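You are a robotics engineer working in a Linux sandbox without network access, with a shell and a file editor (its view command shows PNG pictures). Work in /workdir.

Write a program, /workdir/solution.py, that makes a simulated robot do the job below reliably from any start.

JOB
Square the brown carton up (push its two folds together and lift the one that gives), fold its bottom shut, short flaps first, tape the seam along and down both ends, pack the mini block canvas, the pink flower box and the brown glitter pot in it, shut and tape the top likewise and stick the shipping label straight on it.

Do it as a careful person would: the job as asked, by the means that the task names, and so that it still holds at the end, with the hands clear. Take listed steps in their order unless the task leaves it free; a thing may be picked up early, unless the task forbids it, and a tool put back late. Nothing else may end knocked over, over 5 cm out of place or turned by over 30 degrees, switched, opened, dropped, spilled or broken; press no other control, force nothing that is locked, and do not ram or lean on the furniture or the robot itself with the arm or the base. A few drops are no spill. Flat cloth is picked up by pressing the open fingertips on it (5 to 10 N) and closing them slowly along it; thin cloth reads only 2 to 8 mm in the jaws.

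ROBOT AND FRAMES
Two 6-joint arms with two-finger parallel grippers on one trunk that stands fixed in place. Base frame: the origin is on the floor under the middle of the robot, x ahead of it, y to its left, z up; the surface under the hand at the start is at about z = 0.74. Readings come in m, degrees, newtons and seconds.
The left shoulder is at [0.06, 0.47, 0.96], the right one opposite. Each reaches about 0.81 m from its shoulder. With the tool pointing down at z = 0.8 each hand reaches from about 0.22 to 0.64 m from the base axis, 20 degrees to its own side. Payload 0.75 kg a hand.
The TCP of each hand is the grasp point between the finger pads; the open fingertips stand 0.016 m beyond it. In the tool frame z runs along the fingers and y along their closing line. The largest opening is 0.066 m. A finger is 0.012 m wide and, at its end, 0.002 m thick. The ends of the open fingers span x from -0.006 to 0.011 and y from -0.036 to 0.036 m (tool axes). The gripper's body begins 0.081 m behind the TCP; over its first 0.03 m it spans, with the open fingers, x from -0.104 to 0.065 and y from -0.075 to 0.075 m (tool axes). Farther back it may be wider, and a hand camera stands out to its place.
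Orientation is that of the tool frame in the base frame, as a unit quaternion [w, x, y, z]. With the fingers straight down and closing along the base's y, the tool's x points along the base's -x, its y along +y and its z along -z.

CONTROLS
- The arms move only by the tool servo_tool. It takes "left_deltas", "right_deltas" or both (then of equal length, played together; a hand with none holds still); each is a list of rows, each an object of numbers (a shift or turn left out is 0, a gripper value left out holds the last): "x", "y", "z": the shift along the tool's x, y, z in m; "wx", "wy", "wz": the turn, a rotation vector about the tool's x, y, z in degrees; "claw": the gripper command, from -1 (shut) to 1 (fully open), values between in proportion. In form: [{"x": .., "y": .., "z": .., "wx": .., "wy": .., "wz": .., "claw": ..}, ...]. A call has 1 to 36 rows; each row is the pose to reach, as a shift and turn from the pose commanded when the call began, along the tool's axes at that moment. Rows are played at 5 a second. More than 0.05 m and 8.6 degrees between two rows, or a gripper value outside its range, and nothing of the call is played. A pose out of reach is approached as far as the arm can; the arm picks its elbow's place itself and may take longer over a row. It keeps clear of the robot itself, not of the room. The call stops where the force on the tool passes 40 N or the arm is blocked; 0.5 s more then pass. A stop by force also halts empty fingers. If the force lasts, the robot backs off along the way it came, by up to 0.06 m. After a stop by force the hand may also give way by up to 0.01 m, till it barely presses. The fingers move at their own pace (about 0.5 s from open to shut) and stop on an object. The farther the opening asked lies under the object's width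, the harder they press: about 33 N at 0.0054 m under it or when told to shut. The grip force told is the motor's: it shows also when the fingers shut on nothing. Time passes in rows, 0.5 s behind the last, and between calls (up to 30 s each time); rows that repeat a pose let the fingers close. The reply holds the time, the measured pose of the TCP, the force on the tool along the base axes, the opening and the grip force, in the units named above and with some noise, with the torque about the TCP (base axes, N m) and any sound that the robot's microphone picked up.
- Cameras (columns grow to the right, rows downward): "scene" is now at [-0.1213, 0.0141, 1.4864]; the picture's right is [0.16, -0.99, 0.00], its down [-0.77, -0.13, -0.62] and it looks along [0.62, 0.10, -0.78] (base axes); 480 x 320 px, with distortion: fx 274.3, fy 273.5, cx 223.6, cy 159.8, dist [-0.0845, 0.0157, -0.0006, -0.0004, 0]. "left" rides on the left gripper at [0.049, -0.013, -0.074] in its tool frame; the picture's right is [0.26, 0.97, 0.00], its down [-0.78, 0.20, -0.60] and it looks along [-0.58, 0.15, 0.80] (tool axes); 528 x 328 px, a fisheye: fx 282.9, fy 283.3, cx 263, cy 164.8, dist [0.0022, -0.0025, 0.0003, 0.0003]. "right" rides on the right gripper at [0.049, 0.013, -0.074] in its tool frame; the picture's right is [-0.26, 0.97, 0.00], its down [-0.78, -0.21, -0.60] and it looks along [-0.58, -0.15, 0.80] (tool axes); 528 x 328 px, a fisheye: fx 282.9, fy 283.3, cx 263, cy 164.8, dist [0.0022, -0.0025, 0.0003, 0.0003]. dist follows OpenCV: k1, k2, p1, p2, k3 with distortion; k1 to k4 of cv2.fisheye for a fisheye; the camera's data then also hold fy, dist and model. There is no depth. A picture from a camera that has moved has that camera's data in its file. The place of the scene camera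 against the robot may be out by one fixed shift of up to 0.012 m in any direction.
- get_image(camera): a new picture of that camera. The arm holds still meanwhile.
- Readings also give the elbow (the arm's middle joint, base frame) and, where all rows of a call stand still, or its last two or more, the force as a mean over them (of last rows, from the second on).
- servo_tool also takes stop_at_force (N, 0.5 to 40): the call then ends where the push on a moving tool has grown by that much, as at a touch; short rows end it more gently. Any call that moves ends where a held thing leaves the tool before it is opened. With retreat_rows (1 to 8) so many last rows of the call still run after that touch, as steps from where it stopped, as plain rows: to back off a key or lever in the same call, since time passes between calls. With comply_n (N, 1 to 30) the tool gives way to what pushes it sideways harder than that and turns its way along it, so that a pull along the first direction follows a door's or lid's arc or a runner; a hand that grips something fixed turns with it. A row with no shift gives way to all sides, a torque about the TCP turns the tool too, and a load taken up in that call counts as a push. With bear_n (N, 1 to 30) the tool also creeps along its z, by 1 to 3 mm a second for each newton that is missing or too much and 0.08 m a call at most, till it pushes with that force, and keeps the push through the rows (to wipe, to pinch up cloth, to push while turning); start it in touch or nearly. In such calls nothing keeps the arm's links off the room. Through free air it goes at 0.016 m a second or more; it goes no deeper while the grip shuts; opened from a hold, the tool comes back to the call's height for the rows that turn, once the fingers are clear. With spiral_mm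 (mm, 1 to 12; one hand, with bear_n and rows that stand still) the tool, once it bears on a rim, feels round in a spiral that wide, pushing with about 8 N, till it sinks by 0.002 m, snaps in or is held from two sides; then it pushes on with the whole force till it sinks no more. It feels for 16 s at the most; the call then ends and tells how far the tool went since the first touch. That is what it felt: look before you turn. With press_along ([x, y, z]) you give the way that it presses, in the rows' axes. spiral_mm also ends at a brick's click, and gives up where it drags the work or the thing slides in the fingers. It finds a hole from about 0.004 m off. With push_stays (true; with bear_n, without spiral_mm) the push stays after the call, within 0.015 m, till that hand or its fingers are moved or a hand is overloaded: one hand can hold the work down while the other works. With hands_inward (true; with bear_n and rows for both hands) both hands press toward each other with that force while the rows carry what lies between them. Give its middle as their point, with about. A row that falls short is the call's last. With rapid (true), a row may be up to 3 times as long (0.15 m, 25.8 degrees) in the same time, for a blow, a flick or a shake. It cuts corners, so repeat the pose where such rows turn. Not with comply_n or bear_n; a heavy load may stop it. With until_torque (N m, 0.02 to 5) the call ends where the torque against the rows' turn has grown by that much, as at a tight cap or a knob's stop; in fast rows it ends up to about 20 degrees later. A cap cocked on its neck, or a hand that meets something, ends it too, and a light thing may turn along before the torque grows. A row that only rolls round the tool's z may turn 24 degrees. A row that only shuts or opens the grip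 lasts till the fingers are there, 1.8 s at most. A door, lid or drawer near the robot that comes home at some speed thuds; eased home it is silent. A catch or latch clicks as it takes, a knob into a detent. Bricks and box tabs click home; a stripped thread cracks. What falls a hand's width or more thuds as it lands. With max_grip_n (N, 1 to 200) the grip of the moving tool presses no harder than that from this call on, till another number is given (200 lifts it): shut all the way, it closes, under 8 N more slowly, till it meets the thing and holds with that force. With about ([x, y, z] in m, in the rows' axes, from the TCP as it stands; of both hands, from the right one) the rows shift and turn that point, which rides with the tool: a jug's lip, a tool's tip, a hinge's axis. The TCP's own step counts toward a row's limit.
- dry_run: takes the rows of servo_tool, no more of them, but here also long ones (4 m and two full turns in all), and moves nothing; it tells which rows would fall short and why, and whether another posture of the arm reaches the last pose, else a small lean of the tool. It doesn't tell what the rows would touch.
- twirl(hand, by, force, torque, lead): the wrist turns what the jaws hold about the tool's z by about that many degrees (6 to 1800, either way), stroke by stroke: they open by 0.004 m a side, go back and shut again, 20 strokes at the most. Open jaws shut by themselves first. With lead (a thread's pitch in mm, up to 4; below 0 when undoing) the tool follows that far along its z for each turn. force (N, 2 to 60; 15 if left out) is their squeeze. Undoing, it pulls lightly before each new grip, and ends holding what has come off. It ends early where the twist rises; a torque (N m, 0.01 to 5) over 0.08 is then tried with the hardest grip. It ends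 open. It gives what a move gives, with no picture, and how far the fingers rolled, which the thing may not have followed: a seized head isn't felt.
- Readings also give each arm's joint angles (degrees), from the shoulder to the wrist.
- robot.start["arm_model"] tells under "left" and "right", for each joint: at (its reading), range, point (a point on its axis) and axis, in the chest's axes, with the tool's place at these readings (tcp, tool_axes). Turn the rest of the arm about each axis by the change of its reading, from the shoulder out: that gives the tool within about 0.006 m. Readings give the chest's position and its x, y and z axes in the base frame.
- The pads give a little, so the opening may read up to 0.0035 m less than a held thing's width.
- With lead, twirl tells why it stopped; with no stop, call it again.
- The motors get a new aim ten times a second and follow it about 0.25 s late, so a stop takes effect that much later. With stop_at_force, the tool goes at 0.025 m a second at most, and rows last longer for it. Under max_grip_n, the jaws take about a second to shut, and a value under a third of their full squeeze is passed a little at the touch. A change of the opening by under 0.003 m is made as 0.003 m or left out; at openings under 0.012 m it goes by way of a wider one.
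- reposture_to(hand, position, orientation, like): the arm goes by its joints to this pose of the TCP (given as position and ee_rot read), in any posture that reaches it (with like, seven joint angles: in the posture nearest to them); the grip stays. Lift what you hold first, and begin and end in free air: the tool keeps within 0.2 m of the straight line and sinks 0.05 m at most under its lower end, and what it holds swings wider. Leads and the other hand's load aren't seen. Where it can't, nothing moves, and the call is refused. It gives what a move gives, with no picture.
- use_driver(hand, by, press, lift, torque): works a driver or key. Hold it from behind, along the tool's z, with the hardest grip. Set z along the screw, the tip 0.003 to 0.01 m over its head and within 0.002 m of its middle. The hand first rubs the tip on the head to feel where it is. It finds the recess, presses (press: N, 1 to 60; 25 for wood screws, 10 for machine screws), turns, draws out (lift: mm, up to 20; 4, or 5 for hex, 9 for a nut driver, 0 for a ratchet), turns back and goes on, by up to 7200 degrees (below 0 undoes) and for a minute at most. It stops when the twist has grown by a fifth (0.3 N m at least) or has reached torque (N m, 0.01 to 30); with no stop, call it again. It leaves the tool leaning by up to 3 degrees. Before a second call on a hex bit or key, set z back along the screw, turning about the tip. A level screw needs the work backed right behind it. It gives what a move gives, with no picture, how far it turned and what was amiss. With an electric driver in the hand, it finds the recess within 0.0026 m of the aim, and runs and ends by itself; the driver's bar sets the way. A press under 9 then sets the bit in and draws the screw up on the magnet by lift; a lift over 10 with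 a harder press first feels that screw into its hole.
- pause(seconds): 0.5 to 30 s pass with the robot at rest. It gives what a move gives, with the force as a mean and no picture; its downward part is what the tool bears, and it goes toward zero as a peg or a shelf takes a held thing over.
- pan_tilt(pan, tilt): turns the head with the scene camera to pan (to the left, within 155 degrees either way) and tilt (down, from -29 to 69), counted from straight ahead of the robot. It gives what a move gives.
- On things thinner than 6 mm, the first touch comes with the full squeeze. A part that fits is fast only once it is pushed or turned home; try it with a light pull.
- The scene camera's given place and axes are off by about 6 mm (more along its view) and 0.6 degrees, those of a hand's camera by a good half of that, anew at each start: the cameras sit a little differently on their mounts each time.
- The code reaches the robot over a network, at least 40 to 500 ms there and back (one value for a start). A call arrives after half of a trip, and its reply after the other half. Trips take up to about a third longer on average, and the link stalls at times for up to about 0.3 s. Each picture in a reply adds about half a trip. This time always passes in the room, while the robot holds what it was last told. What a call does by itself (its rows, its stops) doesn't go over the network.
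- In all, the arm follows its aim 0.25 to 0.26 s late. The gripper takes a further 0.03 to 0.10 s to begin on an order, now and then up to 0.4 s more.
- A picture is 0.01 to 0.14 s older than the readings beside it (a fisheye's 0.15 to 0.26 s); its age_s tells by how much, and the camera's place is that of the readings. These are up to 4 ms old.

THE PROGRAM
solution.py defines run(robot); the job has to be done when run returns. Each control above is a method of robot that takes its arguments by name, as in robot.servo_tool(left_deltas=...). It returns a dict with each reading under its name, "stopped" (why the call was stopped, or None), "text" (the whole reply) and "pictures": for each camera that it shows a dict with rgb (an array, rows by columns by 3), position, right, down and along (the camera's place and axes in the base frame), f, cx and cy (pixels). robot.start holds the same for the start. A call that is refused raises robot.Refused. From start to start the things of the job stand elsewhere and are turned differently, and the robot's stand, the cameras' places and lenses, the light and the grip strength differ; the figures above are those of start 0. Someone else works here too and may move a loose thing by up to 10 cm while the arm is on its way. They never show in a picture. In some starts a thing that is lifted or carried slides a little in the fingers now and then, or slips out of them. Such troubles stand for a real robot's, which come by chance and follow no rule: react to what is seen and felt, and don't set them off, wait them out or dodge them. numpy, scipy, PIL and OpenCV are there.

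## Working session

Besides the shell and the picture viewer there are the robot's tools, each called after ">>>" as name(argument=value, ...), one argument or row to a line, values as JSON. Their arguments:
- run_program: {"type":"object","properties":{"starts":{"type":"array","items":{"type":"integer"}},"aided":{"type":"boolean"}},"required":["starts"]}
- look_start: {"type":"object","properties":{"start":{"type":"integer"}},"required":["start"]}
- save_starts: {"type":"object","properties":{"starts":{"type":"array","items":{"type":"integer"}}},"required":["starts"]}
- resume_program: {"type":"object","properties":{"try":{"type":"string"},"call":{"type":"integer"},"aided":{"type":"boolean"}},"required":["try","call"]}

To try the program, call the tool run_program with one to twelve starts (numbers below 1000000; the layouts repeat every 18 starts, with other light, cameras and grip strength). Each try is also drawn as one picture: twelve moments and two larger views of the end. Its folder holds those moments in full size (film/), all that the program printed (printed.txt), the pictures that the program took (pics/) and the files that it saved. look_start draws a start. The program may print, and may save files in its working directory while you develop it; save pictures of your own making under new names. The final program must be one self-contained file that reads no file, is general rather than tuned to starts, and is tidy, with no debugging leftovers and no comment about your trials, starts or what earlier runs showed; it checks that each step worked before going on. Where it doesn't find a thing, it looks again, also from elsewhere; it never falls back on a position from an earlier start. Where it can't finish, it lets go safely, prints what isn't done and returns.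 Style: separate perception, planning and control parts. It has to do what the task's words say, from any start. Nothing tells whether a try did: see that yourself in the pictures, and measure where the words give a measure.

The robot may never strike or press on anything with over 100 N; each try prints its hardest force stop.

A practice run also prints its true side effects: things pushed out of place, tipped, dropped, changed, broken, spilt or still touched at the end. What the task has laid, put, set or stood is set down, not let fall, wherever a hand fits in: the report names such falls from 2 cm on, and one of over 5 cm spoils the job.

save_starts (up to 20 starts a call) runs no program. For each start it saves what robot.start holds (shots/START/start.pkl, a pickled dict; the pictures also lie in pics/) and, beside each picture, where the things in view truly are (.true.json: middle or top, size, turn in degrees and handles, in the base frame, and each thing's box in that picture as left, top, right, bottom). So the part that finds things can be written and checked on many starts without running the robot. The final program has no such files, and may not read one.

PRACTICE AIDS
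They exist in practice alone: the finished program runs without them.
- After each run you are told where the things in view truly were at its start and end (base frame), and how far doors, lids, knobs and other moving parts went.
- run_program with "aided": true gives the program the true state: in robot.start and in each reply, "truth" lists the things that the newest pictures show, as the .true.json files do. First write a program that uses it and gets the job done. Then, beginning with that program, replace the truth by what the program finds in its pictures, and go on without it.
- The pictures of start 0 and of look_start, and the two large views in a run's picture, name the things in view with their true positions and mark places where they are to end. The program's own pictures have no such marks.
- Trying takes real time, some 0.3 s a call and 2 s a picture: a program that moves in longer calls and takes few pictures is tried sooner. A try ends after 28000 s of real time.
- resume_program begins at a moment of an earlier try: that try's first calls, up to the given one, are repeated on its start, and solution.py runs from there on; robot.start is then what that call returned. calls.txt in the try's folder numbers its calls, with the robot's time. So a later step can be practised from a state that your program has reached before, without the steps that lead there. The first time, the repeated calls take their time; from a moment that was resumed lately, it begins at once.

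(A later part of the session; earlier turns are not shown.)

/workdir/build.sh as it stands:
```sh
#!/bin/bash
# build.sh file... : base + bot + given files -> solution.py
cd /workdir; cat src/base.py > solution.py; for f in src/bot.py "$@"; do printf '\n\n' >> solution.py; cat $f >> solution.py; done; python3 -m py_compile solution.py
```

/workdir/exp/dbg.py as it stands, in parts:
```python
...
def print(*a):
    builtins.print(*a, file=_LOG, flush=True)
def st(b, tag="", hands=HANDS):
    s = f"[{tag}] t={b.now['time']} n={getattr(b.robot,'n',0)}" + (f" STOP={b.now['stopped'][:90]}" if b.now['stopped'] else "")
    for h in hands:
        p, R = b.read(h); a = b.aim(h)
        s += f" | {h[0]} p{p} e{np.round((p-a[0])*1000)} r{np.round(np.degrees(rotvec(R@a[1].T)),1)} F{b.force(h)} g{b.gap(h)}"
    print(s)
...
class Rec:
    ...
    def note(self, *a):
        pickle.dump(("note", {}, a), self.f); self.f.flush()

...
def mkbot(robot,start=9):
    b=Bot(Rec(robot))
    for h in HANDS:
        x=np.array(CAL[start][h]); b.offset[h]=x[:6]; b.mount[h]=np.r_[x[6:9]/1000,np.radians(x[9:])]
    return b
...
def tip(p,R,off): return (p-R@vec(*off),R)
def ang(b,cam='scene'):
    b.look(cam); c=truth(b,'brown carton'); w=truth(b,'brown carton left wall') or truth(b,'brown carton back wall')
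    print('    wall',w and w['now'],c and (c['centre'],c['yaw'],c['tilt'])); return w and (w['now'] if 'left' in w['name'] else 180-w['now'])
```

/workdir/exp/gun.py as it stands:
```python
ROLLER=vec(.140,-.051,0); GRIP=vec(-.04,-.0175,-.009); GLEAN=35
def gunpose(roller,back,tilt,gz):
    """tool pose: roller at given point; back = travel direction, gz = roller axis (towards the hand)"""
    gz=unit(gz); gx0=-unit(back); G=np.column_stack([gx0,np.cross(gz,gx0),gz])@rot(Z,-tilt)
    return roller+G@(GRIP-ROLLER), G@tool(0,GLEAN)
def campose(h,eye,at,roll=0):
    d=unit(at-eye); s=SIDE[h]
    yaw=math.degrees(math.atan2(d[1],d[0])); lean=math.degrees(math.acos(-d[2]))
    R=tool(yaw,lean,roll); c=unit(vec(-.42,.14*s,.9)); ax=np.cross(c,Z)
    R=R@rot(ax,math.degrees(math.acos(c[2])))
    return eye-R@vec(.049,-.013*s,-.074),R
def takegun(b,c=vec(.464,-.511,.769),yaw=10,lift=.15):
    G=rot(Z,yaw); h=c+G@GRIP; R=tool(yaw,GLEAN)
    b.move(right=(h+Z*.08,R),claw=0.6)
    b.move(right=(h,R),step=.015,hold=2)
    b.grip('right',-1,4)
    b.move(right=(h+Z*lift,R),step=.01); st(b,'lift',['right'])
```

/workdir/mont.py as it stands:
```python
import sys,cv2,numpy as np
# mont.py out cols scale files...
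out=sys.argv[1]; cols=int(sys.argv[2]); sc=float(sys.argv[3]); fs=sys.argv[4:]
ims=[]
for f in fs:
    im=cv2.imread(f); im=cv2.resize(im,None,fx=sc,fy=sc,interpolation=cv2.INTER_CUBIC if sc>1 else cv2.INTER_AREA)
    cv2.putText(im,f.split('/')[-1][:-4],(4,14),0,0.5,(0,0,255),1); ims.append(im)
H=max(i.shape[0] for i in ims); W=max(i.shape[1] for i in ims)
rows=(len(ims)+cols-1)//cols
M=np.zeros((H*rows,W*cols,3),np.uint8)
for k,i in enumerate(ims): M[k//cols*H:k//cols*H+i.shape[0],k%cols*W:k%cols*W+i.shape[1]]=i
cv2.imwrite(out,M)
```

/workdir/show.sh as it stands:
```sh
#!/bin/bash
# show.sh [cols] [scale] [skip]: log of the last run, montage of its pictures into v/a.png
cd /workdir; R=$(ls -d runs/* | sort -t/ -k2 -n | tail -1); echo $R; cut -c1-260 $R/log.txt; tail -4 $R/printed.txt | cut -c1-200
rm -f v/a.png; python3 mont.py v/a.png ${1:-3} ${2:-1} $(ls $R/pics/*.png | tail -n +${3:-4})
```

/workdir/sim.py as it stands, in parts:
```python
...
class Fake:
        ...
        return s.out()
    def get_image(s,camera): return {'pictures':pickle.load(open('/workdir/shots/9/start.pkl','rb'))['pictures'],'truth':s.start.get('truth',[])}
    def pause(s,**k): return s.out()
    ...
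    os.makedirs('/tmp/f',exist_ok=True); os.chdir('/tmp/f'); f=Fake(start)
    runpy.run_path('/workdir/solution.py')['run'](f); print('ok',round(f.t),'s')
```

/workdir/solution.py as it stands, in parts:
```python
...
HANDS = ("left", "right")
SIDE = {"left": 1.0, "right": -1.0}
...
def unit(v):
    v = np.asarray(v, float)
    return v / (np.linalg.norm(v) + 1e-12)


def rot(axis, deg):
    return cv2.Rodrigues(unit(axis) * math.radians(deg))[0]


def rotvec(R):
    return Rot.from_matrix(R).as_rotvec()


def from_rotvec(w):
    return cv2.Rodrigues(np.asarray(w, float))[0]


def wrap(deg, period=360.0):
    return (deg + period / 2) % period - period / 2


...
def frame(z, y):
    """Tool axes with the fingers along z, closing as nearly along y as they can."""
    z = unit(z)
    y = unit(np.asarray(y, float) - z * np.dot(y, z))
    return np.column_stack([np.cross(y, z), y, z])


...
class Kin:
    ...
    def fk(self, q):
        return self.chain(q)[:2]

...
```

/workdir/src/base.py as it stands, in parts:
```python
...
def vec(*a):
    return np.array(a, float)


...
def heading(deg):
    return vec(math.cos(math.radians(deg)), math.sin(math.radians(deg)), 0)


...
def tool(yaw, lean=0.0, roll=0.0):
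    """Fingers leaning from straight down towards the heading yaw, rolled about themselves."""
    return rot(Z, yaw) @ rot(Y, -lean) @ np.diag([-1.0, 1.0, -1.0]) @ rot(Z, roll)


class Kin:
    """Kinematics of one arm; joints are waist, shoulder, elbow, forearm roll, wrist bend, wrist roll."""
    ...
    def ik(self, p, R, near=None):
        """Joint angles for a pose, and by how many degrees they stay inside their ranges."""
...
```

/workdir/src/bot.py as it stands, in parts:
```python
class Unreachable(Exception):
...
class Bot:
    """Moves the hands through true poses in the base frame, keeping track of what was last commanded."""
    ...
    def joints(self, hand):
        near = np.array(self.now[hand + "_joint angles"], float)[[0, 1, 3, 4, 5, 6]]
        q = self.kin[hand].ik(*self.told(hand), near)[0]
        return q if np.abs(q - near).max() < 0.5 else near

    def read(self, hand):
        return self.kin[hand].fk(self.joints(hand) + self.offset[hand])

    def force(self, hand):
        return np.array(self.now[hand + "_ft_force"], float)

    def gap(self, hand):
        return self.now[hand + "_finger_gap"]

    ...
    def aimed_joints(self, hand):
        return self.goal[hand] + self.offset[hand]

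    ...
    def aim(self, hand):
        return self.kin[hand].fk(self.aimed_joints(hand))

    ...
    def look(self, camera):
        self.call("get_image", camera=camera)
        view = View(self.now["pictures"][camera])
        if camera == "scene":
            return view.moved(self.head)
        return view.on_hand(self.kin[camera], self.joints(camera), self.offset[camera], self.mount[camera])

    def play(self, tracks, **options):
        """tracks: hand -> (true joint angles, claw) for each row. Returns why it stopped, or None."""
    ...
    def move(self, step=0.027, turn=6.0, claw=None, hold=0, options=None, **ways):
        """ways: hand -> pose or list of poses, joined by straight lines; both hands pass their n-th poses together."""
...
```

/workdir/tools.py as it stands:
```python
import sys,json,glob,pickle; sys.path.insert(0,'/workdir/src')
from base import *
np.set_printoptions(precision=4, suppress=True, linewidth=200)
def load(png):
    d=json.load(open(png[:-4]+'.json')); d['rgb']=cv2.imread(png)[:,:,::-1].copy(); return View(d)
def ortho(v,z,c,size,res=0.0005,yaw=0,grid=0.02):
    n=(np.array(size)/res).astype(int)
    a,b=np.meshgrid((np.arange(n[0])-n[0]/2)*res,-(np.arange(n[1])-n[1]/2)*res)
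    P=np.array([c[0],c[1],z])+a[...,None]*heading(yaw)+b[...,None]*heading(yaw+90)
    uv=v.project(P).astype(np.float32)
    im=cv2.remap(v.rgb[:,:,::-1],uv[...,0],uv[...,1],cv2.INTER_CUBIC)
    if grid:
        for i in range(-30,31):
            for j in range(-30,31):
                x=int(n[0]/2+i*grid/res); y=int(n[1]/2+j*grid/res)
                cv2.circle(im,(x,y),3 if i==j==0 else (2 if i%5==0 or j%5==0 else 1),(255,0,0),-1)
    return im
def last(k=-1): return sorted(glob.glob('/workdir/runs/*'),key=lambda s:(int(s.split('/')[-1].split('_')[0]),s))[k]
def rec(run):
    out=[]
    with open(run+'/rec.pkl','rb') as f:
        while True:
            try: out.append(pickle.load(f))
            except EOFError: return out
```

View /workdir/v/lay.png

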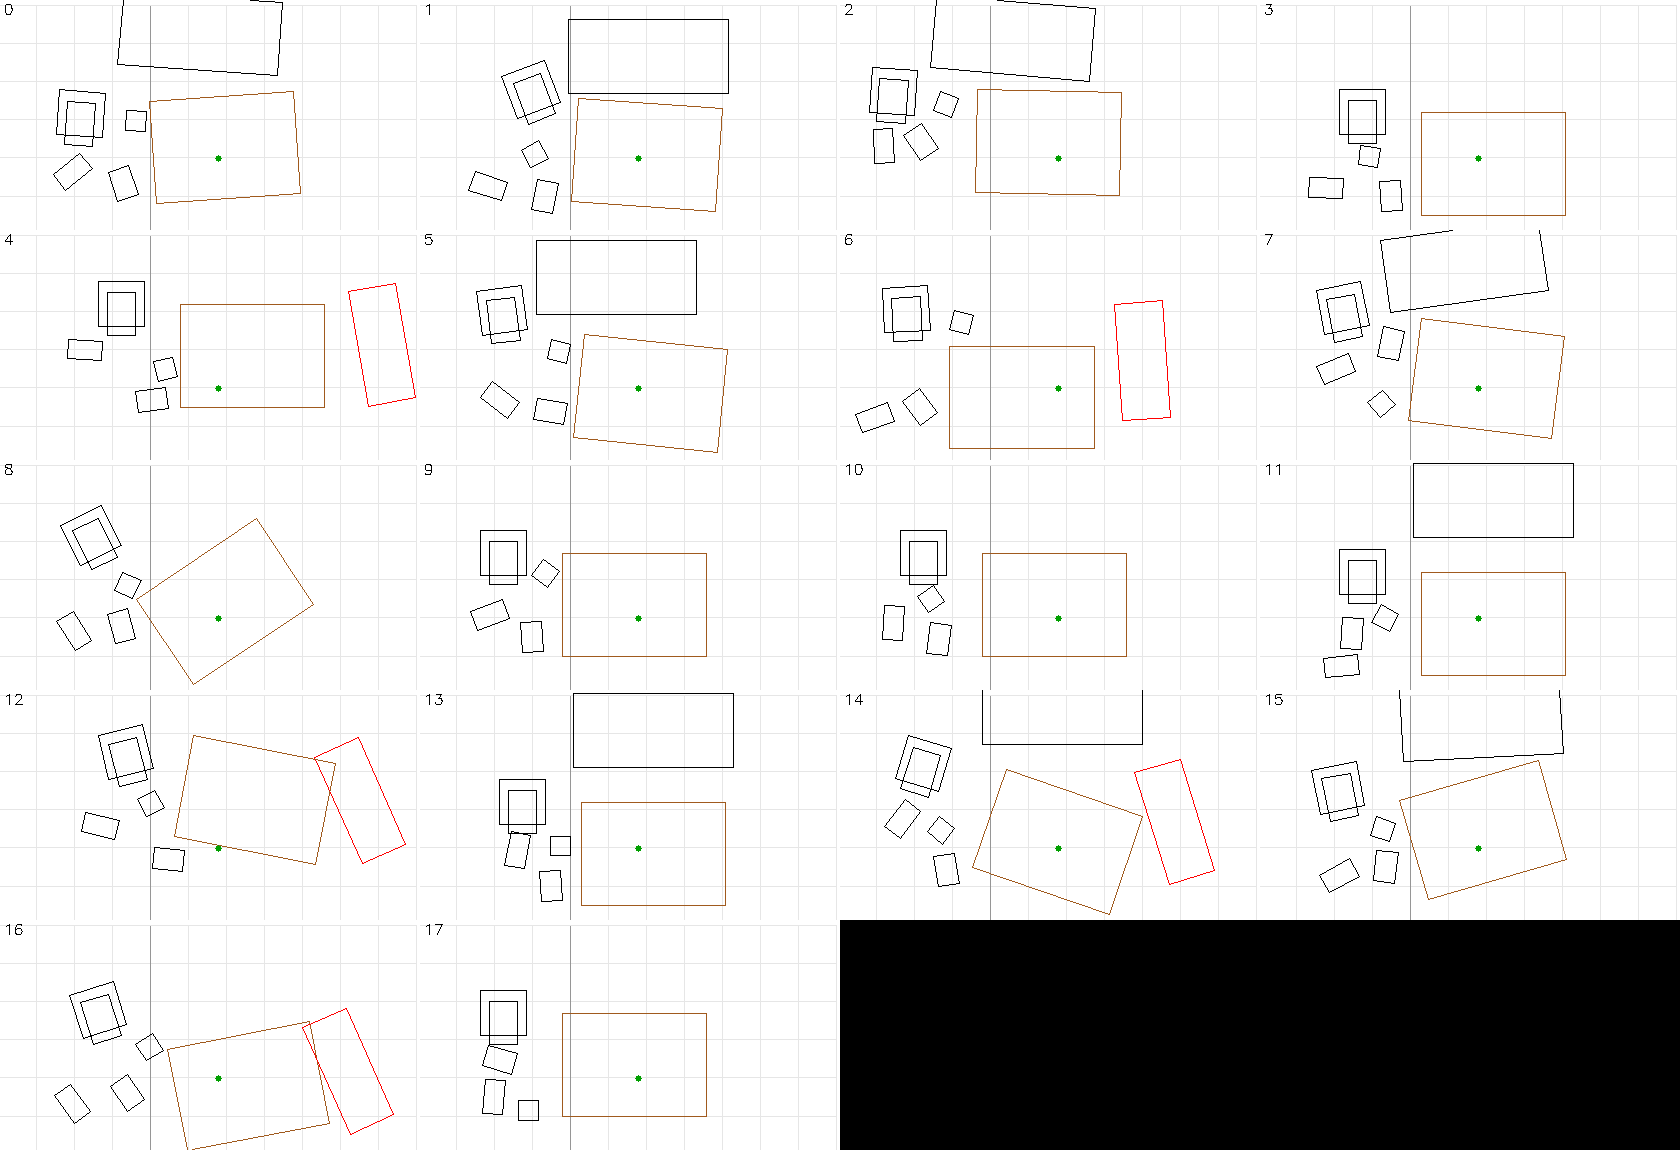

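```bash
cd /workdir && ls runs/021_start9 runs/022_start9; cut -c1-250 runs/021_start9/log.txt; head -30 runs/021_start9/calls.txt; python3 - <<'EOF'
from tools import *
r=rec('runs/021_start9')
for n,k,o in r[1:]:
    if n=='servo_tool': print({a:(len(v),v[-1].get('claw')) if isinstance(v,list) else v for a,v in k.items()}, o['left_position'],o['right_position'])
EOF
```

```text
runs/021_start9:
calls.txt
film
film.png
log.txt
pics
printed.txt
rec.pkl
solution.py

runs/022_start9:
calls.txt
film
film.png
log.txt
pics
printed.txt
rec.pkl
solution.py
[up] t=7.3 n=1 | l p[0.414 0.041 0.807] e[ 2.  0. -3.] r[-0.1  0.4 -0.4] F[ 1.7 -1.7  3.4] g0.0046 | r p[ 0.412 -0.386  0.805] e[ 0. -1. -2.] r[ 0.2 -0.  -0.2] F[ 0.5 -0.4  2.8] g0.0151
[down] t=9.2 n=2 | l p[0.414 0.037 0.758] e[ 2. -1.  5.] r[-0.2  0.5 -0.2] F[-10.8  13.7  16.9] g0.0048 | r p[ 0.41  -0.384  0.758] e[-2. -1.  4.] r[ 0.8  0.5 -0. ] F[-15.3  -5.8  25.9] g0.0139
   tips [411.7  25.9 748.5] [ 407.7 -368.   750.7]
[d0.004] t=10.9 n=3 | l p[0.417 0.032 0.758] e[5. 3. 4.] r[-0.3  0.3  0.2] F[-10.6  15.6  15.3] g0.0046 | r p[ 0.411 -0.383  0.758] e[ -1. -11.   4.] r[ 0.7  0.6 -1.1] F[-13.6 -11.8  28.4] g0.0144
   tips [415.2  21.1 748. ] [ 409.5 -367.   750.8]
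    wall 2.0 ([0.435, -0.091, 0.742], -90.0, 0)
[d0.012] t=12.7 n=5 | l p[0.418 0.03  0.758] e[6. 4. 5.] r[-0.3  0.3  0.4] F[-10.   14.6  12. ] g0.0048 | r p[ 0.414 -0.38   0.758] e[  2. -16.   4.] r[ 0.5  0.3 -2. ] F[-10.7 -13.5  24.9] g0.0149
   tips [416.3  18.7 748.2] [ 412.6 -364.3  751. ]
    wall 2.0 ([0.436, -0.093, 0.742], -90.0, 0)
[d0.022] t=14.6 n=7 STOP=stopped in row 5 (right hand): the force on the tool passed its limit at 44 N (the reading | l p[0.418 0.029 0.758] e[0. 0. 0.] r[0. 0. 0.] F[-3.2  3.   3.8] g0.004 | r p[ 0.415 -0.379  0.758] e[0. 0. 0.] r[0. 0. 0.] F[ 2.3 -
   tips [416.4  18.  748.2] [ 413.8 -363.   751.1]
    wall 2.0 ([0.437, -0.093, 0.742], -90.0, 0)
[d0.034] t=17.8 n=9 STOP=stopped in row 12 (right hand): the force on the tool passed its limit at 40 N (the readin | l p[0.422 0.029 0.758] e[0. 0. 0.] r[0. 0. 0.] F[-2.4  3.6  3.5] g0.0032 | r p[ 0.418 -0.378  0.758] e[0. 0. 0.] r[0. 0. 0.] F[1.6 0
   tips [420.2  17.8 748.1] [ 417.4 -362.2  750.7]
    wall 2.0 ([0.44, -0.093, 0.742], -90.0, 0)
[z0.765] t=21.3 n=13 | l p[0.427 0.035 0.758] e[ 5.  6. -0.] r[ 0.1 -0.1  0.3] F[3.  3.4 5.7] g0.0029 | r p[ 0.421 -0.371  0.771] e[  9. -30.  -2.] r[-1.  -0.9 -3.2] F[ -1.2 -13.6  -6.8] g0.0133
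   tips [425.3  23.6 747.9] [ 420.2 -355.6  763. ]
    wall 6.3 ([0.445, -0.087, 0.742], -91.0, 0)
[z0.785] t=23.4 n=15 | l p[0.427 0.035 0.758] e[ 6.  6. -0.] r[ 0.1 -0.1  0.3] F[2.9 2.3 4.3] g0.0029 | r p[ 0.422 -0.367  0.791] e[ 10. -26.  -1.] r[-0.8 -1.1 -2.8] F[  3.4 -13.3  -6.9] g0.0137
   tips [425.7  24.  747.9] [ 420.4 -351.5  783.5]
    wall 13.8 ([0.445, -0.087, 0.742], -91.0, 0)
1 3.4 s servo_tool
2 7.3 s servo_tool
3 9.2 s servo_tool
4 10.9 s servo_tool
5 11.1 s get_image
6 12.7 s servo_tool
7 12.8 s get_image
8 14.6 s servo_tool
9 14.7 s get_image
10 17.8 s servo_tool
11 18.0 s get_image
12 18.2 s get_image
13 18.5 s get_image
14 21.3 s servo_tool
15 21.4 s get_image
16 23.4 s servo_tool
17 23.6 s get_image
{'left_deltas': (16, -0.8484848484848485), 'right_deltas': (16, -0.5303030303030303)} [0.4091, 0.0385, 0.8006] [0.4146, -0.3855, 0.808]
{'left_deltas': (6, None), 'right_deltas': (6, None)} [0.4082, 0.0337, 0.7518] [0.4126, -0.3829, 0.7605]
{'left_deltas': (5, None), 'right_deltas': (5, None)} [0.4116, 0.0289, 0.7513] [0.4141, -0.382, 0.7606]
{'left_deltas': (4, None), 'right_deltas': (4, None)} [0.4127, 0.0265, 0.7515] [0.4169, -0.3793, 0.7608]
{'left_deltas': (5, None), 'right_deltas': (5, None)} [0.4128, 0.0259, 0.7515] [0.418, -0.378, 0.7609]
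{'left_deltas': (12, None), 'right_deltas': (12, None)} [0.4164, 0.0255, 0.7515] [0.4211, -0.3771, 0.7606]
{'right_deltas': (10, None)} [0.4216, 0.0313, 0.7513] [0.4238, -0.3704, 0.7731]
{'right_deltas': (6, None)} [0.422, 0.0317, 0.7513] [0.4238, -0.3664, 0.7937]
```

```bash
cd /workdir && awk '/^def run/,0' runs/021_start9/solution.py; awk '/^def run/,0' runs/022_start9/solution.py; python3 - <<'EOF'
from tools import *
r=rec('runs/024_start9')
for t in r[-1][2]['truth']:
    if 'carton' in t['name']: print({k:v for k,v in t.items() if k not in('box','moves','shut_open','handles')})
EOF
```

```text
def run(robot):
    b=mkbot(robot); robot=b.robot
    x=.41
    gl,gr=.005,.0155
    claw=lambda g: g/.033-1
    OL,OR=(.002,-gl/2-.002,.014),(.002,gr/2+.002,.014)
    L=lambda y,z,lean=30: tip(vec(x,y,z),rot(X,-lean)@tool(0),OL)
    RR=lambda y,z,lean=30: tip(vec(x,y,z),rot(X,lean)@tool(0),OR)
    def tips():
        t=[b.read(h)[0]+b.read(h)[1]@vec(*o) for h,o in zip(HANDS,(OL,OR))]; print('   tips',*[np.round(a*1000,1) for a in t]); return t
    b.move(left=L(.03,.80),right=RR(-.37,.80),claw={'left':claw(gl),'right':claw(gr)}); st(b,'up')
    z=[.7435,.747]
    b.move(left=L(.027,z[0]),right=RR(-.367,z[1]),step=.015,hold=2); st(b,'down'); t0=tips()
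    for d in [.004,.012,.022,.034]:
        b.move(left=L(.02-d*.4,z[0]),right=RR(-.36+d,z[1]),step=.004,hold=2); st(b,f'd{d}'); tips(); a=ang(b)
        if a and a>4: break
    b.look('left'); b.look('right')
    for zz in [.765,.785]:
        b.move(right=RR(-.36+d,zz),step=.005,hold=2); st(b,f'z{zz}'); tips(); a=ang(b)
def run(robot):
    b=mkbot(robot); robot=b.robot
    x=.425; y0=.023
    gl,gr=.005,.0155
    OL,OR=(.002,-gl/2-.002,.014),(.002,gr/2+.002,.014)
    L=lambda y,z,lean=30: tip(vec(x,y,z),rot(X,-lean)@tool(0),OL)
    def RR(th,push,lean=30,r=.16):
        p=vec(x,y0-.22-r*math.cos(math.radians(th)),.7435+r*math.sin(math.radians(th)))
        return tip(p+unit(vec(x,y0,.7435)-p)*push,rot(X,lean)@tool(0),OR)
    def tips():
        t=[b.read(h)[0]+b.read(h)[1]@vec(*o) for h,o in zip(HANDS,(OL,OR))]; print('   tips',*[np.round(a*1000,1) for a in t]); return t
    b.move(left=L(y0-.003,.747),right=RR(16,.02),step=.01)
    for th in [30,45]:
        b.move(right=[RR(t,.012) for t in (th-10,th-5,th)],step=.008,hold=2); st(b,f'th{th}'); tips(); ang(b)
    b.move(right=[RR(t,.0) for t in (40,35,30,25)],step=.008,hold=2); st(b,'back'); tips(); ang(b)
    b.move(right=[RR(t,.0) for t in (20,15,10)],step=.008,hold=2); st(b,'back'); tips(); ang(b)
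    for th in [30,50,70]:
        b.move(right=[RR(t,.012) for t in (th-15,th-10,th-5,th)],step=.008,hold=2); st(b,f'th{th}'); tips(); ang(b)
    b.move(left=L(y0-.003,.752,42),step=.01)
    for th in [90]:
        b.move(right=[RR(t,.012) for t in (th-15,th-10,th-5,th)],step=.008,hold=2); st(b,f'th{th}'); tips(); ang(b)
    for th in [70,50]:
        b.move(right=[RR(t,0) for t in (th+15,th+10,th+5,th)],step=.008,hold=2); st(b,f'th{th}'); tips(); ang(b)
    b.call('pause',seconds=10); ang(b)
{'name': 'brown carton', 'centre': [0.458, -0.042, 0.742], 'size': [0.22, 0.111, 0.004], 'yaw': -116.0, 'tilt': 0, 'foot_top_z': [0.74, 0.743]}
{'name': 'brown carton inside', 'top': [0.413, -0.02, 0.823], 'size': [0.208, 0.148], 'yaw': -116.0}
{'name': 'brown carton right wall', 'centre': [0.409, -0.143, 0.824], 'axis': [-0.9, 0.43, 0.0], 'pivot': [0.41, -0.141, 0.743], 'now': 89.7}
{'name': 'brown carton right top flap', 'centre': [0.492, -0.183, 0.823], 'axis': [0.0, 0.0, 1.0], 'pivot': [0.456, -0.165, 0.823], 'now': 0.0}
{'name': 'brown carton left bottom flap', 'centre': [0.422, 0.098, 0.824], 'axis': [0.0, 0.0, 1.0], 'pivot': [0.459, 0.081, 0.824], 'now': 1.3}
{'name': 'brown carton back wall', 'centre': [0.457, -0.042, 0.905], 'axis': [-0.9, 0.43, 0.0], 'pivot': [0.41, -0.142, 0.903], 'now': 90.3}
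{'name': 'brown carton back top flap', 'centre': [0.544, -0.084, 0.905], 'axis': [0.43, 0.9, 0.0], 'pivot': [0.508, -0.066, 0.905], 'now': 0.0}
{'name': 'brown carton right bottom flap', 'centre': [0.326, -0.103, 0.823], 'axis': [0.0, 0.0, -1.0], 'pivot': [0.362, -0.121, 0.823], 'now': -0.2}
{'name': 'brown carton left wall', 'centre': [0.506, 0.059, 0.824], 'axis': [-0.9, 0.43, 0.0], 'pivot': [0.505, 0.057, 0.904], 'now': 89.7}
{'name': 'brown carton back bottom flap', 'centre': [0.371, -0.001, 0.905], 'axis': [-0.43, -0.9, 0.0], 'pivot': [0.407, -0.018, 0.905], 'now': -0.1}
{'name': 'brown carton left top flap', 'centre': [0.589, 0.019, 0.824], 'axis': [0.0, 0.0, -1.0], 'pivot': [0.553, 0.036, 0.824], 'now': -0.0}
```

```bash
cd /workdir && cat > reach2.py <<'EOF'
from tools import *
exec(open('exp/gun.py').read())
K=Kin('right'); KL=Kin('left')
for c in [(.40,-.20),(.38,-.15),(.42,-.18)]:
  for hd in [90,105,120,135,150,180]:
    d=heading(hd); gz=np.cross(Z,d)
    if hd==180: gz=-Y
    out=[]
    for top in (.935,.855):
        near=None; ms=[]; qs=[]
        for s,z,t in [(-.125,-.05,115),(-.125,.012,110),(-.11,.012,70),(0,.012,60),(.11,.012,60),(.125,-.06,30),(.125,-.06,0),(.16,-.05,70)]:
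            p,R=gunpose(vec(*c,top+z)+d*s,d,t,gz)
            q,m=K.ik(p,R,near); near=q; ms.append(round(m)); qs.append(q.round())
        out.append(ms)
    ml=[round(KL.ik(vec(*c,z)+d*s,tool(hd-180,l))[1]) for z in (.945,.865) for s,l in((0,60),(.08,50))]
    print(c,hd,out,ml,qs[0],qs[5])
EOF
python3 reach2.py
```

```text
(0.4, -0.2) 90 [[33, -8, -62, -60, -48, -236, -409, -65], [27, 36, 58, 50, 32, -196, -456, 30]] [-16, 24, -2, 18] [  -3.  -17.  151.  -58.  -20. -104.] [  74.   78.   11.  -73.  105. -151.]
(0.4, -0.2) 105 [[51, 31, -46, -56, -53, -34, -138, -68], [43, 48, 55, 60, 46, 6, -185, 43]] [13, 31, 7, 24] [ -9.  -2. 135. -83. -34. -92.] [  81.   64.   38.  -72.   93. -141.]
(0.4, -0.2) 120 [[60, 45, -17, -48, -53, -51, -33, -67], [59, 64, 47, 58, 45, 25, -3, 53]] [15, 32, 9, 25] [ -8.  11. 118.  82.  45.  95.] [ 87.  45.  77. 103. -80.  56.]
(0.4, -0.2) 135 [[53, 50, 29, -33, -48, -61, -52, -63], [47, 56, 40, -59, -66, -73, -59, -84]] [10, 28, 5, 22] [ -5.  23.  98.  71.  56. 101.] [ 94.  31. 104. -85.  71. 248.]
(0.4, -0.2) 150 [[38, 42, 66, 5, -34, -69, -67, -49], [34, 42, 63, 48, 49, 40, 18, 44]] [-54, 19, -35, 14] [ -0.  36.  75.  64.  68. 107.] [ 99.  20. 127.  83. -65.  81.]
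(0.4, -0.2) 180 [[-178, -190, 63, 60, 47, 15, 12, 39], [-118, -98, 60, 48, 34, 9, 6, 27]] [-327, -298, -308, -266] [ 11.  70.  11.  60. 100. 124.] [101.  -3. 169.  47. -63. 105.]
(0.38, -0.15) 90 [[10, 35, 53, 37, -85, -378, -585, -29], [25, 35, 61, 44, 7, -356, -631, 18]] [23, 35, 16, 29] [  14.  -21.  153.  -12.  -12. -140.] [  76.   78.   11.  -73.  107. -150.]
(0.38, -0.15) 105 [[46, 15, -53, -56, -49, -148, -310, -64], [38, 45, 59, 55, 37, -110, -357, 34]] [28, 41, 20, 33] [  2.  -6. 140. -72. -26. -97.] [  83.   78.   11.  -73.   99. -153.]
(0.38, -0.15) 120 [[58, 39, -32, -50, -51, -42, -23, -66], [55, 60, 55, 52, 40, 15, -70, 47]] [29, 42, 21, 35] [  0.   7. 123.  88.  38.  93.] [ 90.  55.  57. 106. -84.  47.]
(0.38, -0.15) 135 [[57, 47, 7, -40, -49, -55, -42, -63], [50, 59, -7, -61, -65, -66, -48, -82]] [26, 39, 19, 32] [  2.  20. 103.  75.  50. 101.] [ 96.  39.  89. -81.  74. 241.]
(0.38, -0.15) 150 [[42, 48, 51, -15, -40, -64, -59, -55], [37, 45, 64, 54, 58, 39, 17, 53]] [20, 32, 14, 26] [  5.  33.  81.  66.  62. 107.] [101.  26. 115.  87. -66.  74.]
(0.38, -0.15) 180 [[-150, -165, 63, 61, 51, 24, 16, 43], [-90, -72, 60, 50, 38, 20, 10, 32]] [-135, -112, -115, -80] [ 15.  70.  11.  59.  96. 127.] [105.   3. 158.  52. -61. 100.]
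(0.42, -0.18) 90 [[26, -19, -61, -57, -66, -327, -507, -57], [31, -9, 64, 48, 21, -287, -553, 23]] [1, 24, 1, 19] [   3.  -13.  147.  -45.  -17. -114.] [  73.   78.   11.  -73.  103. -152.]
(0.42, -0.18) 105 [[53, 27, -46, -53, -49, -67, -219, -64], [46, 52, 55, 57, 41, -30, -265, 38]] [15, 32, 9, 25] [ -4.   0. 132. -81. -30. -92.] [  79.   78.   11.  -73.   95. -154.]
(0.42, -0.18) 120 [[57, 42, -19, -46, -50, -47, -28, -64], [57, 61, 48, 59, 46, 21, -9, 51]] [17, 34, 11, 27] [ -5.  13. 114.  82.  42.  98.] [ 85.  49.  69. 103. -79.  52.]
(0.42, -0.18) 135 [[50, 47, 26, -32, -45, -58, -49, -60], [44, 52, 33, -57, -63, -70, -56, -81]] [15, 31, 9, 25] [ -2.  26.  93.  70.  54. 105.] [ 91.  34.  99. -86.  69. 245.]
(0.42, -0.18) 150 [[33, 33, 62, 6, -31, -68, -65, -46], [30, 38, 69, 53, 54, 42, 19, 49]] [-14, 23, -1, 17] [  2.  40.  67.  63.  68. 111.] [ 95.  22. 123.  81. -63.  79.]
(0.42, -0.18) 180 [[-260, -270, 58, 64, 51, 18, 12, 43], [-200, -178, 55, 53, 38, 13, 3, 32]] [-275, -239, -255, -207] [ 12.  70.  11.  59.  98. 125.] [ 91.  -1. 165.  36. -61. 106.]
```

```bash
cd /workdir && cat >> src/bot.py <<'EOF'

    def posture(self, hand, poses):
        """Joint angles at the first pose from which all the poses can be passed best, and their margin."""
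        kin, best = self.kin[hand], []
        first = kin.ik(*poses[0])[0]
        for q in (first, vec(*first[:3], wrap(first[3] + 180), -first[4], wrap(first[5] + 180))):
            track, worst = [q], 1e3
            for a, b in zip(poses[:1] + poses, poses):
                w = rotvec(a[1].T @ b[1])
                n = 1 + int(max(np.linalg.norm(b[0] - a[0]) / 0.04, np.linalg.norm(w) / 0.17))
                for t in np.arange(1, n + 1) / n:
                    q, margin = kin.ik(a[0] + (b[0] - a[0]) * t, a[1] @ from_rotvec(w * t), track[-1])
                    worst = min(worst, margin, 45 - np.abs(q - track[-1]).max())
                    track.append(q)
            best.append((min(worst, 15) - 0.01 * np.abs(track[1] - self.aimed_joints(hand)).max(), worst, track[1]))
        _, margin, q = max(best, key=lambda o: o[0])
        return q, margin

    def travel(self, claw=None, **goals):
        """Goes by the joints, through free air, to these joint angles."""
        starts, n = {h: self.aimed_joints(h) for h in goals}, 2
        for h, q in goals.items():
            poses = [self.kin[h].fk(starts[h] + (q - starts[h]) * t) for t in np.linspace(0, 1, 21)]
            for a, b in zip(poses, poses[1:]):
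                n = max(n, 20 * np.linalg.norm(b[0] - a[0]) / 0.04, 20 * np.degrees(np.linalg.norm(rotvec(a[1].T @ b[1]))) / 7.5)
            n = max(n, np.abs(q - starts[h]).max() / 8)
        n = math.ceil(n)
        return self.play({h: [(starts[h] + (q - starts[h]) * k / n, claw.get(h) if isinstance(claw, dict) else claw)
                              for k in range(1, n + 1)] for h, q in goals.items()})

    def approach(self, claw=None, **ways):
        """Travels to the first poses of these ways, in postures that suit the whole of them."""
        goals = {}
        for h, poses in ways.items():
            goals[h], margin = self.posture(h, poses)
            if margin < 0:
                raise Unreachable(f"the {h} hand cannot go its way from {np.round(poses[0][0], 3)} ({margin:.0f})")
        return self.travel(claw, **goals)
EOF
cat > exp/box.py <<'EOF'
LOCAL={'':(0,-.08175,0),' back wall':(0,.08175,0),' left wall':(.11175,0,0),' right wall':(-.11175,0,0)}
PIV={}
for e,u in (('bottom',-1),('top',1)):
    PIV.update({f' front {e} flap':(0,-.08175,u*.0555),f' back {e} flap':(0,.08175,u*.0555),f' left {e} flap':(.11175,0,u*.052),f' right {e} flap':(-.11175,0,u*.052)})
def truebox(b,cams=('scene',),keys=('carton',)):
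    T={}
    for c in cams:
        b.look(c); T.update({t['name']:t for t in b.now.get('truth',[])})
    A,B=[],[]; s=''
    for n,t in sorted(T.items()):
        k=n.replace('brown carton','')
        if k in LOCAL: A.append(LOCAL[k]); B.append(t['centre'])
        if k in PIV: A.append(PIV[k]); B.append(t['pivot'])
        if 'now' in t: s+=f" {''.join(w[0] if w!='bottom' else 'B' for w in k.split())}={t['now']:.0f}"
    A,B=np.array(A),np.array(B)
    M=Rot.align_vectors(B-B.mean(0),A-A.mean(0))[0].as_matrix(); c=B.mean(0)-M@A.mean(0)
    print('    box',c,'a',M[:,0],'u',M[:,2],'res',round(np.abs(A@M.T+c-B).max(),4),s, [t for n,t in T.items() if 'tape' in n and 'gun' not in n])
    b.now['truth']=list(T.values())
    return c,M
claw=lambda g: g/.033-1
def square(b,A,e,goal,ge):
    """A: middle of the left fold; e: direction to the right fold"""
    gl,gr=.005,.0155
    OL,OR=(.002,-gl/2-.002,.014),(.002,gr/2+.002,.014)
    yaw=lambda e: math.degrees(math.atan2(e[1],e[0]))+90
    L=lambda A,e,d,z,lean=30: tip(vec(*(A+e*d)[:2],z),rot(Z,yaw(e))@rot(X,-lean)@tool(0),OL)
    RR=lambda A,e,d,z,lean=30: tip(vec(*(A+e*d)[:2],z),rot(Z,yaw(e))@rot(X,lean)@tool(0),OR)
    def arc(A,e,th,push,lean=30,radial=False):
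        a=math.radians(th); p=vec(.22+.16*math.cos(a),.16*math.sin(a)); p=p-unit(p-vec(.22*radial,0))*push
        return RR(A,e,p[0],.7435+p[1],lean)
    b.move(left=L(A,e,-.01,.80),right=RR(A,e,.39,.80),claw={'left':claw(gl),'right':claw(gr)})
    b.move(left=L(A,e,-.007,.7465),right=RR(A,e,.387,.7495),step=.015,hold=2); st(b,'down')
    b.move(left=L(A,e,.008,.7465),right=RR(A,e,.355,.7505),step=.004,hold=2); st(b,'sq'); ang(b)
    b.move(left=[L(A,e,.008,.7465)]*2,right=[RR(A,e,.352,.765),RR(A,e,.35,.785)],step=.005,hold=2); st(b,'lift'); ang(b)
    l,r=[],[]
    for th in np.arange(20,96,5):
        t=np.clip((th-20)/55,0,1); At=A+(goal-A)*t; et=unit(e+(ge-e)*t)
        l.append(L(At,et,.004,np.interp(th,[20,40,70,90],[.7465,.749,.749,.752]),np.interp(th,[55,85],[30,42]))); r.append(arc(At,et,th,.012))
    b.move(left=l,right=r,step=.012,hold=2); st(b,'open'); ang(b)
    A,e=goal,ge
    b.move(right=arc(A,e,100,.010,radial=True),step=.008)
    p,R=b.aim('left'); b.move(left=[(p-e*.04+Z*.04,R),(p-e*.16+Z*.18,R)]); ang(b)
    lean=lambda t: np.interp(t,[100,140],[30,10])
    b.move(right=[arc(A,e,t,.008,lean(t),True) for t in np.arange(100,141,4)],step=.012,hold=3); st(b,'over',['right']); ang(b)
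    b.move(right=[arc(A,e,t,-.003,lean(t),True) for t in np.arange(140,99,-4)]+[arc(A,e,90,-.03,30,True)],step=.012,hold=1); st(b,'back',['right']); ang(b)
    p,R=b.aim('right'); b.move(right=(p+e*.08+Z*.03,R))
def hug(c,M,at,side,squeeze,lean,up):
    """hand pose pressing with both open fingertips on a short wall; up: direction (in the wall) that the wrist leans to"""
    a=M[:,0]*side; z=-a*math.cos(math.radians(lean))-up*math.sin(math.radians(lean))
    y=np.cross(z,-up); R=frame(z,y)
    return c+M@vec(0,*at)+a*(.1135-squeeze)-R@vec(0,0,.014),R
def turn1(b,c,M,goal,ga):
    a=unit(M[:,0]*vec(1,1,0)); M=np.column_stack([a,Z,np.cross(a,Z)]); c=vec(c[0],c[1],.8235)
    P=lambda c,M,sq,lean=20: {h:hug(c,M,(.015,0),SIDE[h],sq,lean,M[:,1]) for h in HANDS}
    dy=math.degrees(math.atan2(np.cross(a,ga)[2],a@ga))
    way=[P(c+Z*.06,M,-.05),P(c,M,-.02),P(c,M,.012)]
    for t in np.linspace(0,1,10):
        Mt=rot(Z,dy*t)@rot(a,90*t)@M; ct=c+(goal-c)*t; ct[2]=.74+.03+.0835*abs(Mt[2,1])+.1355*abs(Mt[2,2])
        way.append(P(ct,Mt,.012,20*(1-t)))
    ct[2]=.8755; way+=[P(ct,Mt,.012,0),P(ct,Mt,-.02,0),P(ct+Z*.03,Mt,-.06,0)]
    W=lambda i,j: {h:[w[h] for w in way[i:j]] for h in HANDS}
    b.approach(claw=1,**W(0,99)); st(b,'appr')
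    b.move(**W(1,2),hold=1); b.move(**W(2,3),step=.006,hold=2); st(b,'hug'); truebox(b)
    b.move(**W(3,4),step=.01); st(b,'lift'); truebox(b)
    b.move(**W(4,13),step=.02,turn=5,hold=2); st(b,'turned'); truebox(b)
    b.move(**W(13,14),step=.006,hold=2); st(b,'set'); truebox(b)
    b.move(**W(14,15),step=.008); b.move(**W(15,16)); st(b,'free')
    return truebox(b)
EOF
cat > exp/e12.py <<'EOF'
def run(robot):
    b=mkbot(robot); robot=b.robot
    square(b,vec(.435,.02,0),-Y,vec(.42,-.08,0),-Y)
    c,M=truebox(b)
    turn1(b,c,M,vec(.40,-.17,0),heading(120))
EOF
cat > t.sh <<'EOF'
#!/bin/bash
cd /workdir; ./build.sh exp/dbg.py exp/gun.py exp/box.py "$@"
EOF
chmod +x t.sh; ./t.sh exp/e12.py; sed -i "s/'truth':s.start.get('truth',\[\])/'truth':s.start.get('truth') or rec('\/workdir\/runs\/024_start9')[-1][2]['truth']/" sim.py; python3 - <<'EOF'
import re
s=open('/workdir/solution.py').read().replace("    c,M=truebox(b)\n","    c,M=vec(.42,-.19,.82),np.column_stack([Y,Z,X])\n")
open('/workdir/solution.py','w').write(s)
EOF
python3 sim.py 9; ./t.sh exp/e12.py
```

```text
ok 50 s
```

>>> run_program(
  starts=[9],
  aided=true,
)

```text
start 9: the program ran to its end; ended at 53 s after 30 calls; force stops 1, the hardest at 44 N; side effects: none; picture: runs/025_start9/film.png
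truly, at the start (base frame, m): brown carton middle [0.435, -0.09, 0.742], turned -90.0 degrees; mini block canvas middle [0.35, 0.1, 0.757], turned -87.0 degrees; brown carton inside top [0.385, -0.09, 0.823], turned -90.0 degrees; pink flower box middle [0.408, 0.21, 0.757], turned -159.0 degrees; brown glitter pot middle [0.517, 0.065, 0.76], turned 143.0 degrees; shipping label middle [0.545, 0.175, 0.815], turned -90.0 degrees; label feeder middle [0.571, 0.175, 0.777], turned -90.0 degrees; brown carton left bottom flap middle [0.343, -0.06, 0.748], turned to 0.0 degrees (shut 90.0, open 0.0); brown carton back bottom flap middle [0.339, -0.25, 0.751], turned to 0.0 degrees (shut 90.0, open 0.0); brown carton front bottom flap middle [0.339, -0.09, 0.742], turned to 0.0 degrees (shut 90.0, open 0.0); brown carton left wall middle [0.435, -0.06, 0.748], turned to 2.0 degrees (shut 90.0, open 0.0); brown carton back wall middle [0.435, -0.25, 0.751], turned to 178.0 degrees (shut 90.0, open 0.0); brown carton left top flap middle [0.527, -0.06, 0.748], turned to 0.0 degrees (shut 90.0, open 0.0); brown carton front top flap middle [0.531, -0.09, 0.742], turned to 0.0 degrees (shut 90.0, open 0.0); brown carton back top flap middle [0.531, -0.25, 0.751], turned to 0.0 degrees (shut 90.0, open 0.0)
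truly, at the end (base frame, m): brown carton middle [0.443, -0.046, 0.763], turned -93.0 degrees; mini block canvas middle [0.35, 0.1, 0.757], turned -87.0 degrees; brown carton inside top [0.393, -0.06, 0.844], turned -93.0 degrees; pink flower box middle [0.408, 0.21, 0.757], turned -159.0 degrees; brown glitter pot middle [0.517, 0.066, 0.76], turned 143.0 degrees; shipping label middle [0.545, 0.175, 0.815], turned -90.0 degrees; brown carton left bottom flap middle [0.352, -0.014, 0.794], turned to 0.2 degrees (shut 90.0, open 0.0); brown carton front bottom flap middle [0.347, -0.042, 0.764], turned to 0.7 degrees (shut 90.0, open 0.0); brown carton left wall middle [0.444, -0.019, 0.794], turned to 15.3 degrees (shut 90.0, open 0.0); brown carton back top flap middle [0.532, -0.211, 0.778], turned to 0.1 degrees (shut 90.0, open 0.0); brown carton right top flap middle [0.526, -0.239, 0.747], turned to 0.4 degrees (shut 90.0, open 0.0); brown carton back wall middle [0.435, -0.207, 0.778], turned to 164.7 degrees (shut 90.0, open 0.0); brown carton right wall middle [0.434, -0.235, 0.747], turned to 15.3 degrees (shut 90.0, open 0.0); red tape gun middle [0.471, -0.499, 0.769], turned 9.0 degrees; brown carton back bottom flap middle [0.339, -0.202, 0.778], turned to 0.0 degrees (shut 90.0, open 0.0); brown carton right bottom flap middle [0.342, -0.23, 0.748], turned to 0.9 degrees (shut 90.0, open 0.0)
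truly, parts that move: brown carton left bottom flap turns from 90 (shut) to 0 (open) degrees: 0 at the start, 0 to 0.2 on the way, 0.2 at the end; brown carton back bottom flap turns from 90 (shut) to 0 (open) degrees: 0 at the start, 0 to 0.1 on the way, 0 at the end; brown carton front bottom flap turns from 90 (shut) to 0 (open) degrees: 0 at the start, 0 to 0.9 on the way, 0.7 at the end; brown carton left wall turns from 90 (shut) to 0 (open) degrees: 2 at the start, 2 to 67.4 on the way, 15.3 at the end; brown carton back wall turns from 90 (shut) to 0 (open) degrees: 178 at the start, 112.6 to 178 on the way, 164.7 at the end; brown carton left top flap turns from 90 (shut) to 0 (open) degrees: 0 at the start, 0 to 0.1 on the way, 0.1 at the end; brown carton front top flap turns from 90 (shut) to 0 (open) degrees: 0 at the start, 0 to 0.4 on the way, 0.4 at the end; brown carton back top flap turns from 90 (shut) to 0 (open) degrees: 0 at the start, 0 to 0.1 on the way, 0.1 at the end
```

```bash
cd /workdir && ./show.sh 4 0.8 4
```

```text
runs/025_start9
[down] t=5.3 n=2 | l p[0.439 0.038 0.758] e[2. 0. 2.] r[-0.1 -0.   0.2] F[-9.8  9.3  9. ] g0.0057 | r p[ 0.441 -0.384  0.767] e[ 4. -1. 10.] r[-0.2 -0.6 -1.5] F[-13.3  -0.1  26.2] g0.0158
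[sq] t=8.0 n=3 | l p[0.443 0.029 0.758] e[6. 6. 2.] r[0.2 0.2 0.6] F[-13.   15.8  11.9] g0.0053 | r p[ 0.446 -0.363  0.765] e[  9. -13.   7.] r[-0.5 -1.3 -1.4] F[-3.9 -6.5 13.8] g0.0162
    wall 2.0 ([0.436, -0.093, 0.742], -90.0, 0)
[lift] t=10.8 n=5 | l p[0.443 0.03  0.758] e[6. 7. 2.] r[0.3 0.1 0.5] F[-12.2  17.1  11.6] g0.0046 | r p[ 0.438 -0.361  0.79 ] e[  1. -15.  -2.] r[-0.6  0.2 -1.4] F[ 2.2 -5.9 -7. ] g0.0166
    wall 2.0 ([0.434, -0.092, 0.748], -91.0, 4)
[open] t=14.3 n=7 STOP=stopped in row 13 (left hand): the force on the tool passed its limit at 44 N (the reading | l p[ 0.46  -0.01   0.759] e[0. 0. 0.] r[0. 0. 0.] F[ 1.3 -0.9 -1.9] g0.0046 | r p[ 0.433 -0.383  0.879] e[0. 0. 0.] r[0. 0. 0.] F[ 1.2 -1.7  3.9
    wall 2.8 ([0.445, -0.128, 0.774], -94.0, 17)
    wall 17.6 ([0.443, -0.046, 0.763], -93.0, 11)
[over] t=24.2 n=12 | r p[ 0.418 -0.191  0.852] e[-4.  5. -2.] r[0.1 0.5 0.6] F[-7.8 -5.7  1.5] g0.0158
    wall 17.6 ([0.443, -0.046, 0.763], -93.0, 11)
[back] t=28.4 n=14 | r p[ 0.42  -0.313  0.938] e[-2.  2. -2.] r[0.3 0.5 0.5] F[ 0.8  1.3 -7.3] g0.0158
    wall 17.6 ([0.443, -0.046, 0.763], -93.0, 11)
    box [ 0.44  -0.111  0.751] a [0.026 0.552 0.834] u [ 0.999 -0.047 -0.   ] res 0.0572  bBf=0 btf=0 bw=162 fBf=1 ftf=0 lBf=0 ltf=0 lw=18 []
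[appr] t=35.5 n=18 | l p[0.448 0.07  0.898] e[-1.  5. -5.] r[1.2 0.6 0.5] F[ 0.2 -1.5  2.7] g0.0658 | r p[ 0.431 -0.285  0.902] e[-1.  3. -2.] r[0.1 0.5 1. ] F[ 2.2 -0.4  2.4] g0.0658
[hug] t=39.3 n=20 | l p[0.443 0.008 0.836] e[-2.  4. -7.] r[ 1.3  0.7 -0. ] F[-8.4  7.5  4.9] g0.0658 | r p[ 0.432 -0.221  0.844] e[-3.  4.  0.] r[0.1 0.1 1. ] F[-6.6 -2.9  4.3] g0.0658
    box [ 0.438 -0.12   0.762] a [0.096 0.697 0.711] u [ 0.993 -0.018 -0.117] res 0.0639  bBf=0 btf=0 bw=162 fBf=1 ftf=0 lBf=0 ltf=0 lw=18 rBf=1 []
[lift] t=40.9 n=22 | l p[0.443 0.007 0.867] e[-2.  3. -6.] r[ 1.   0.3 -0.1] F[10.9 -7.5 -7.9] g0.0658 | r p[ 0.431 -0.22   0.875] e[-3.  5.  2.] r[ 0.1 -0.1  0.8] F[ 7.4  1.6 -7.6] g0.0658
    box [ 0.438 -0.12   0.762] a [0.096 0.697 0.711] u [ 0.993 -0.018 -0.117] res 0.0639  bBf=0 btf=0 bw=162 fBf=1 ftf=0 lBf=0 ltf=0 lw=18 rBf=1 []
[turned] t=47.6 n=24 | l p[ 0.353 -0.061  0.897] e[-2.  2. -8.] r[1.3 0.8 0.1] F[-3.3  7.9  5.1] g0.0658 | r p[ 0.468 -0.258  0.905] e[-3.  4. -1.] r[0.4 0.4 0.8] F[-11.7   0.6   3.9] g0.0658
    box [ 0.438 -0.12   0.762] a [0.096 0.697 0.711] u [ 0.993 -0.018 -0.117] res 0.0639  bBf=0 btf=0 bw=162 fBf=1 ftf=0 lBf=0 ltf=0 lw=18 rBf=1 []
[set] t=50.0 n=26 | l p[ 0.354 -0.062  0.867] e[-1.  1. -9.] r[1.3 0.7 0.2] F[-3.5  7.4  7.3] g0.0658 | r p[ 0.467 -0.259  0.873] e[-3.  4. -2.] r[0.2 0.4 0.7] F[-10.8   0.    5.3] g0.0658
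    box [ 0.438 -0.12   0.76 ] a [0.091 0.695 0.714] u [ 0.994 -0.02  -0.107] res 0.0667  bBf=0 btf=0 bw=164 fBf=1 ftf=0 lBf=0 ltf=0 lw=16 rBf=1 []
[free] t=52.9 n=29 | l p[0.32  0.002 0.901] e[ 1.  2. -4.] r[0.9 0.3 0.3] F[ 4.5 -7.4 -8. ] g0.0658 | r p[ 0.504 -0.322  0.902] e[-3.  3. -4.] r[0.3 0.4 0.5] F[-15.    0.7   5. ] g0.0658
    box [ 0.438 -0.12   0.758] a [0.102 0.683 0.724] u [ 0.992 -0.016 -0.126] res 0.0671  bBf=0 btf=0 bw=165 fBf=1 ftf=0 lBf=0 ltf=0 lw=15 rBf=1 []
```

```bash
cd /workdir && cat >> exp/dbg.py <<'EOF'
_play=Bot.play
def _logged(self,tracks,**o):
    s=_play(self,tracks,**o)
    if not s and hasattr(self.robot,'note'):
        for h in tracks: self.robot.note('joint',h,self.command[h],self.goal[h],self.slide[h],self.joints(h),self.force(h),self.gap(h))
    return s
Bot.play=_logged
EOF
sed -i 's/square(b,vec(.435,.02,0),-Y,vec(.42,-.08,0),-Y)/square(b,vec(.41,.02,0),-Y,vec(.40,-.075,0),-Y)/' exp/e12.py
python3 - <<'EOF'
s=open('/workdir/exp/box.py').read()
s=s.replace("st(b,'lift'); ang(b)\n    l,r","st(b,'lift')\n    assert ang(b)>6\n    l,r")
s=s.replace("[.7465,.749,.749,.752]","[.7465,.750,.751,.753]")
open('/workdir/exp/box.py','w').write(s)
EOF
./t.sh exp/e12.py
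```

```text
(no output)
```

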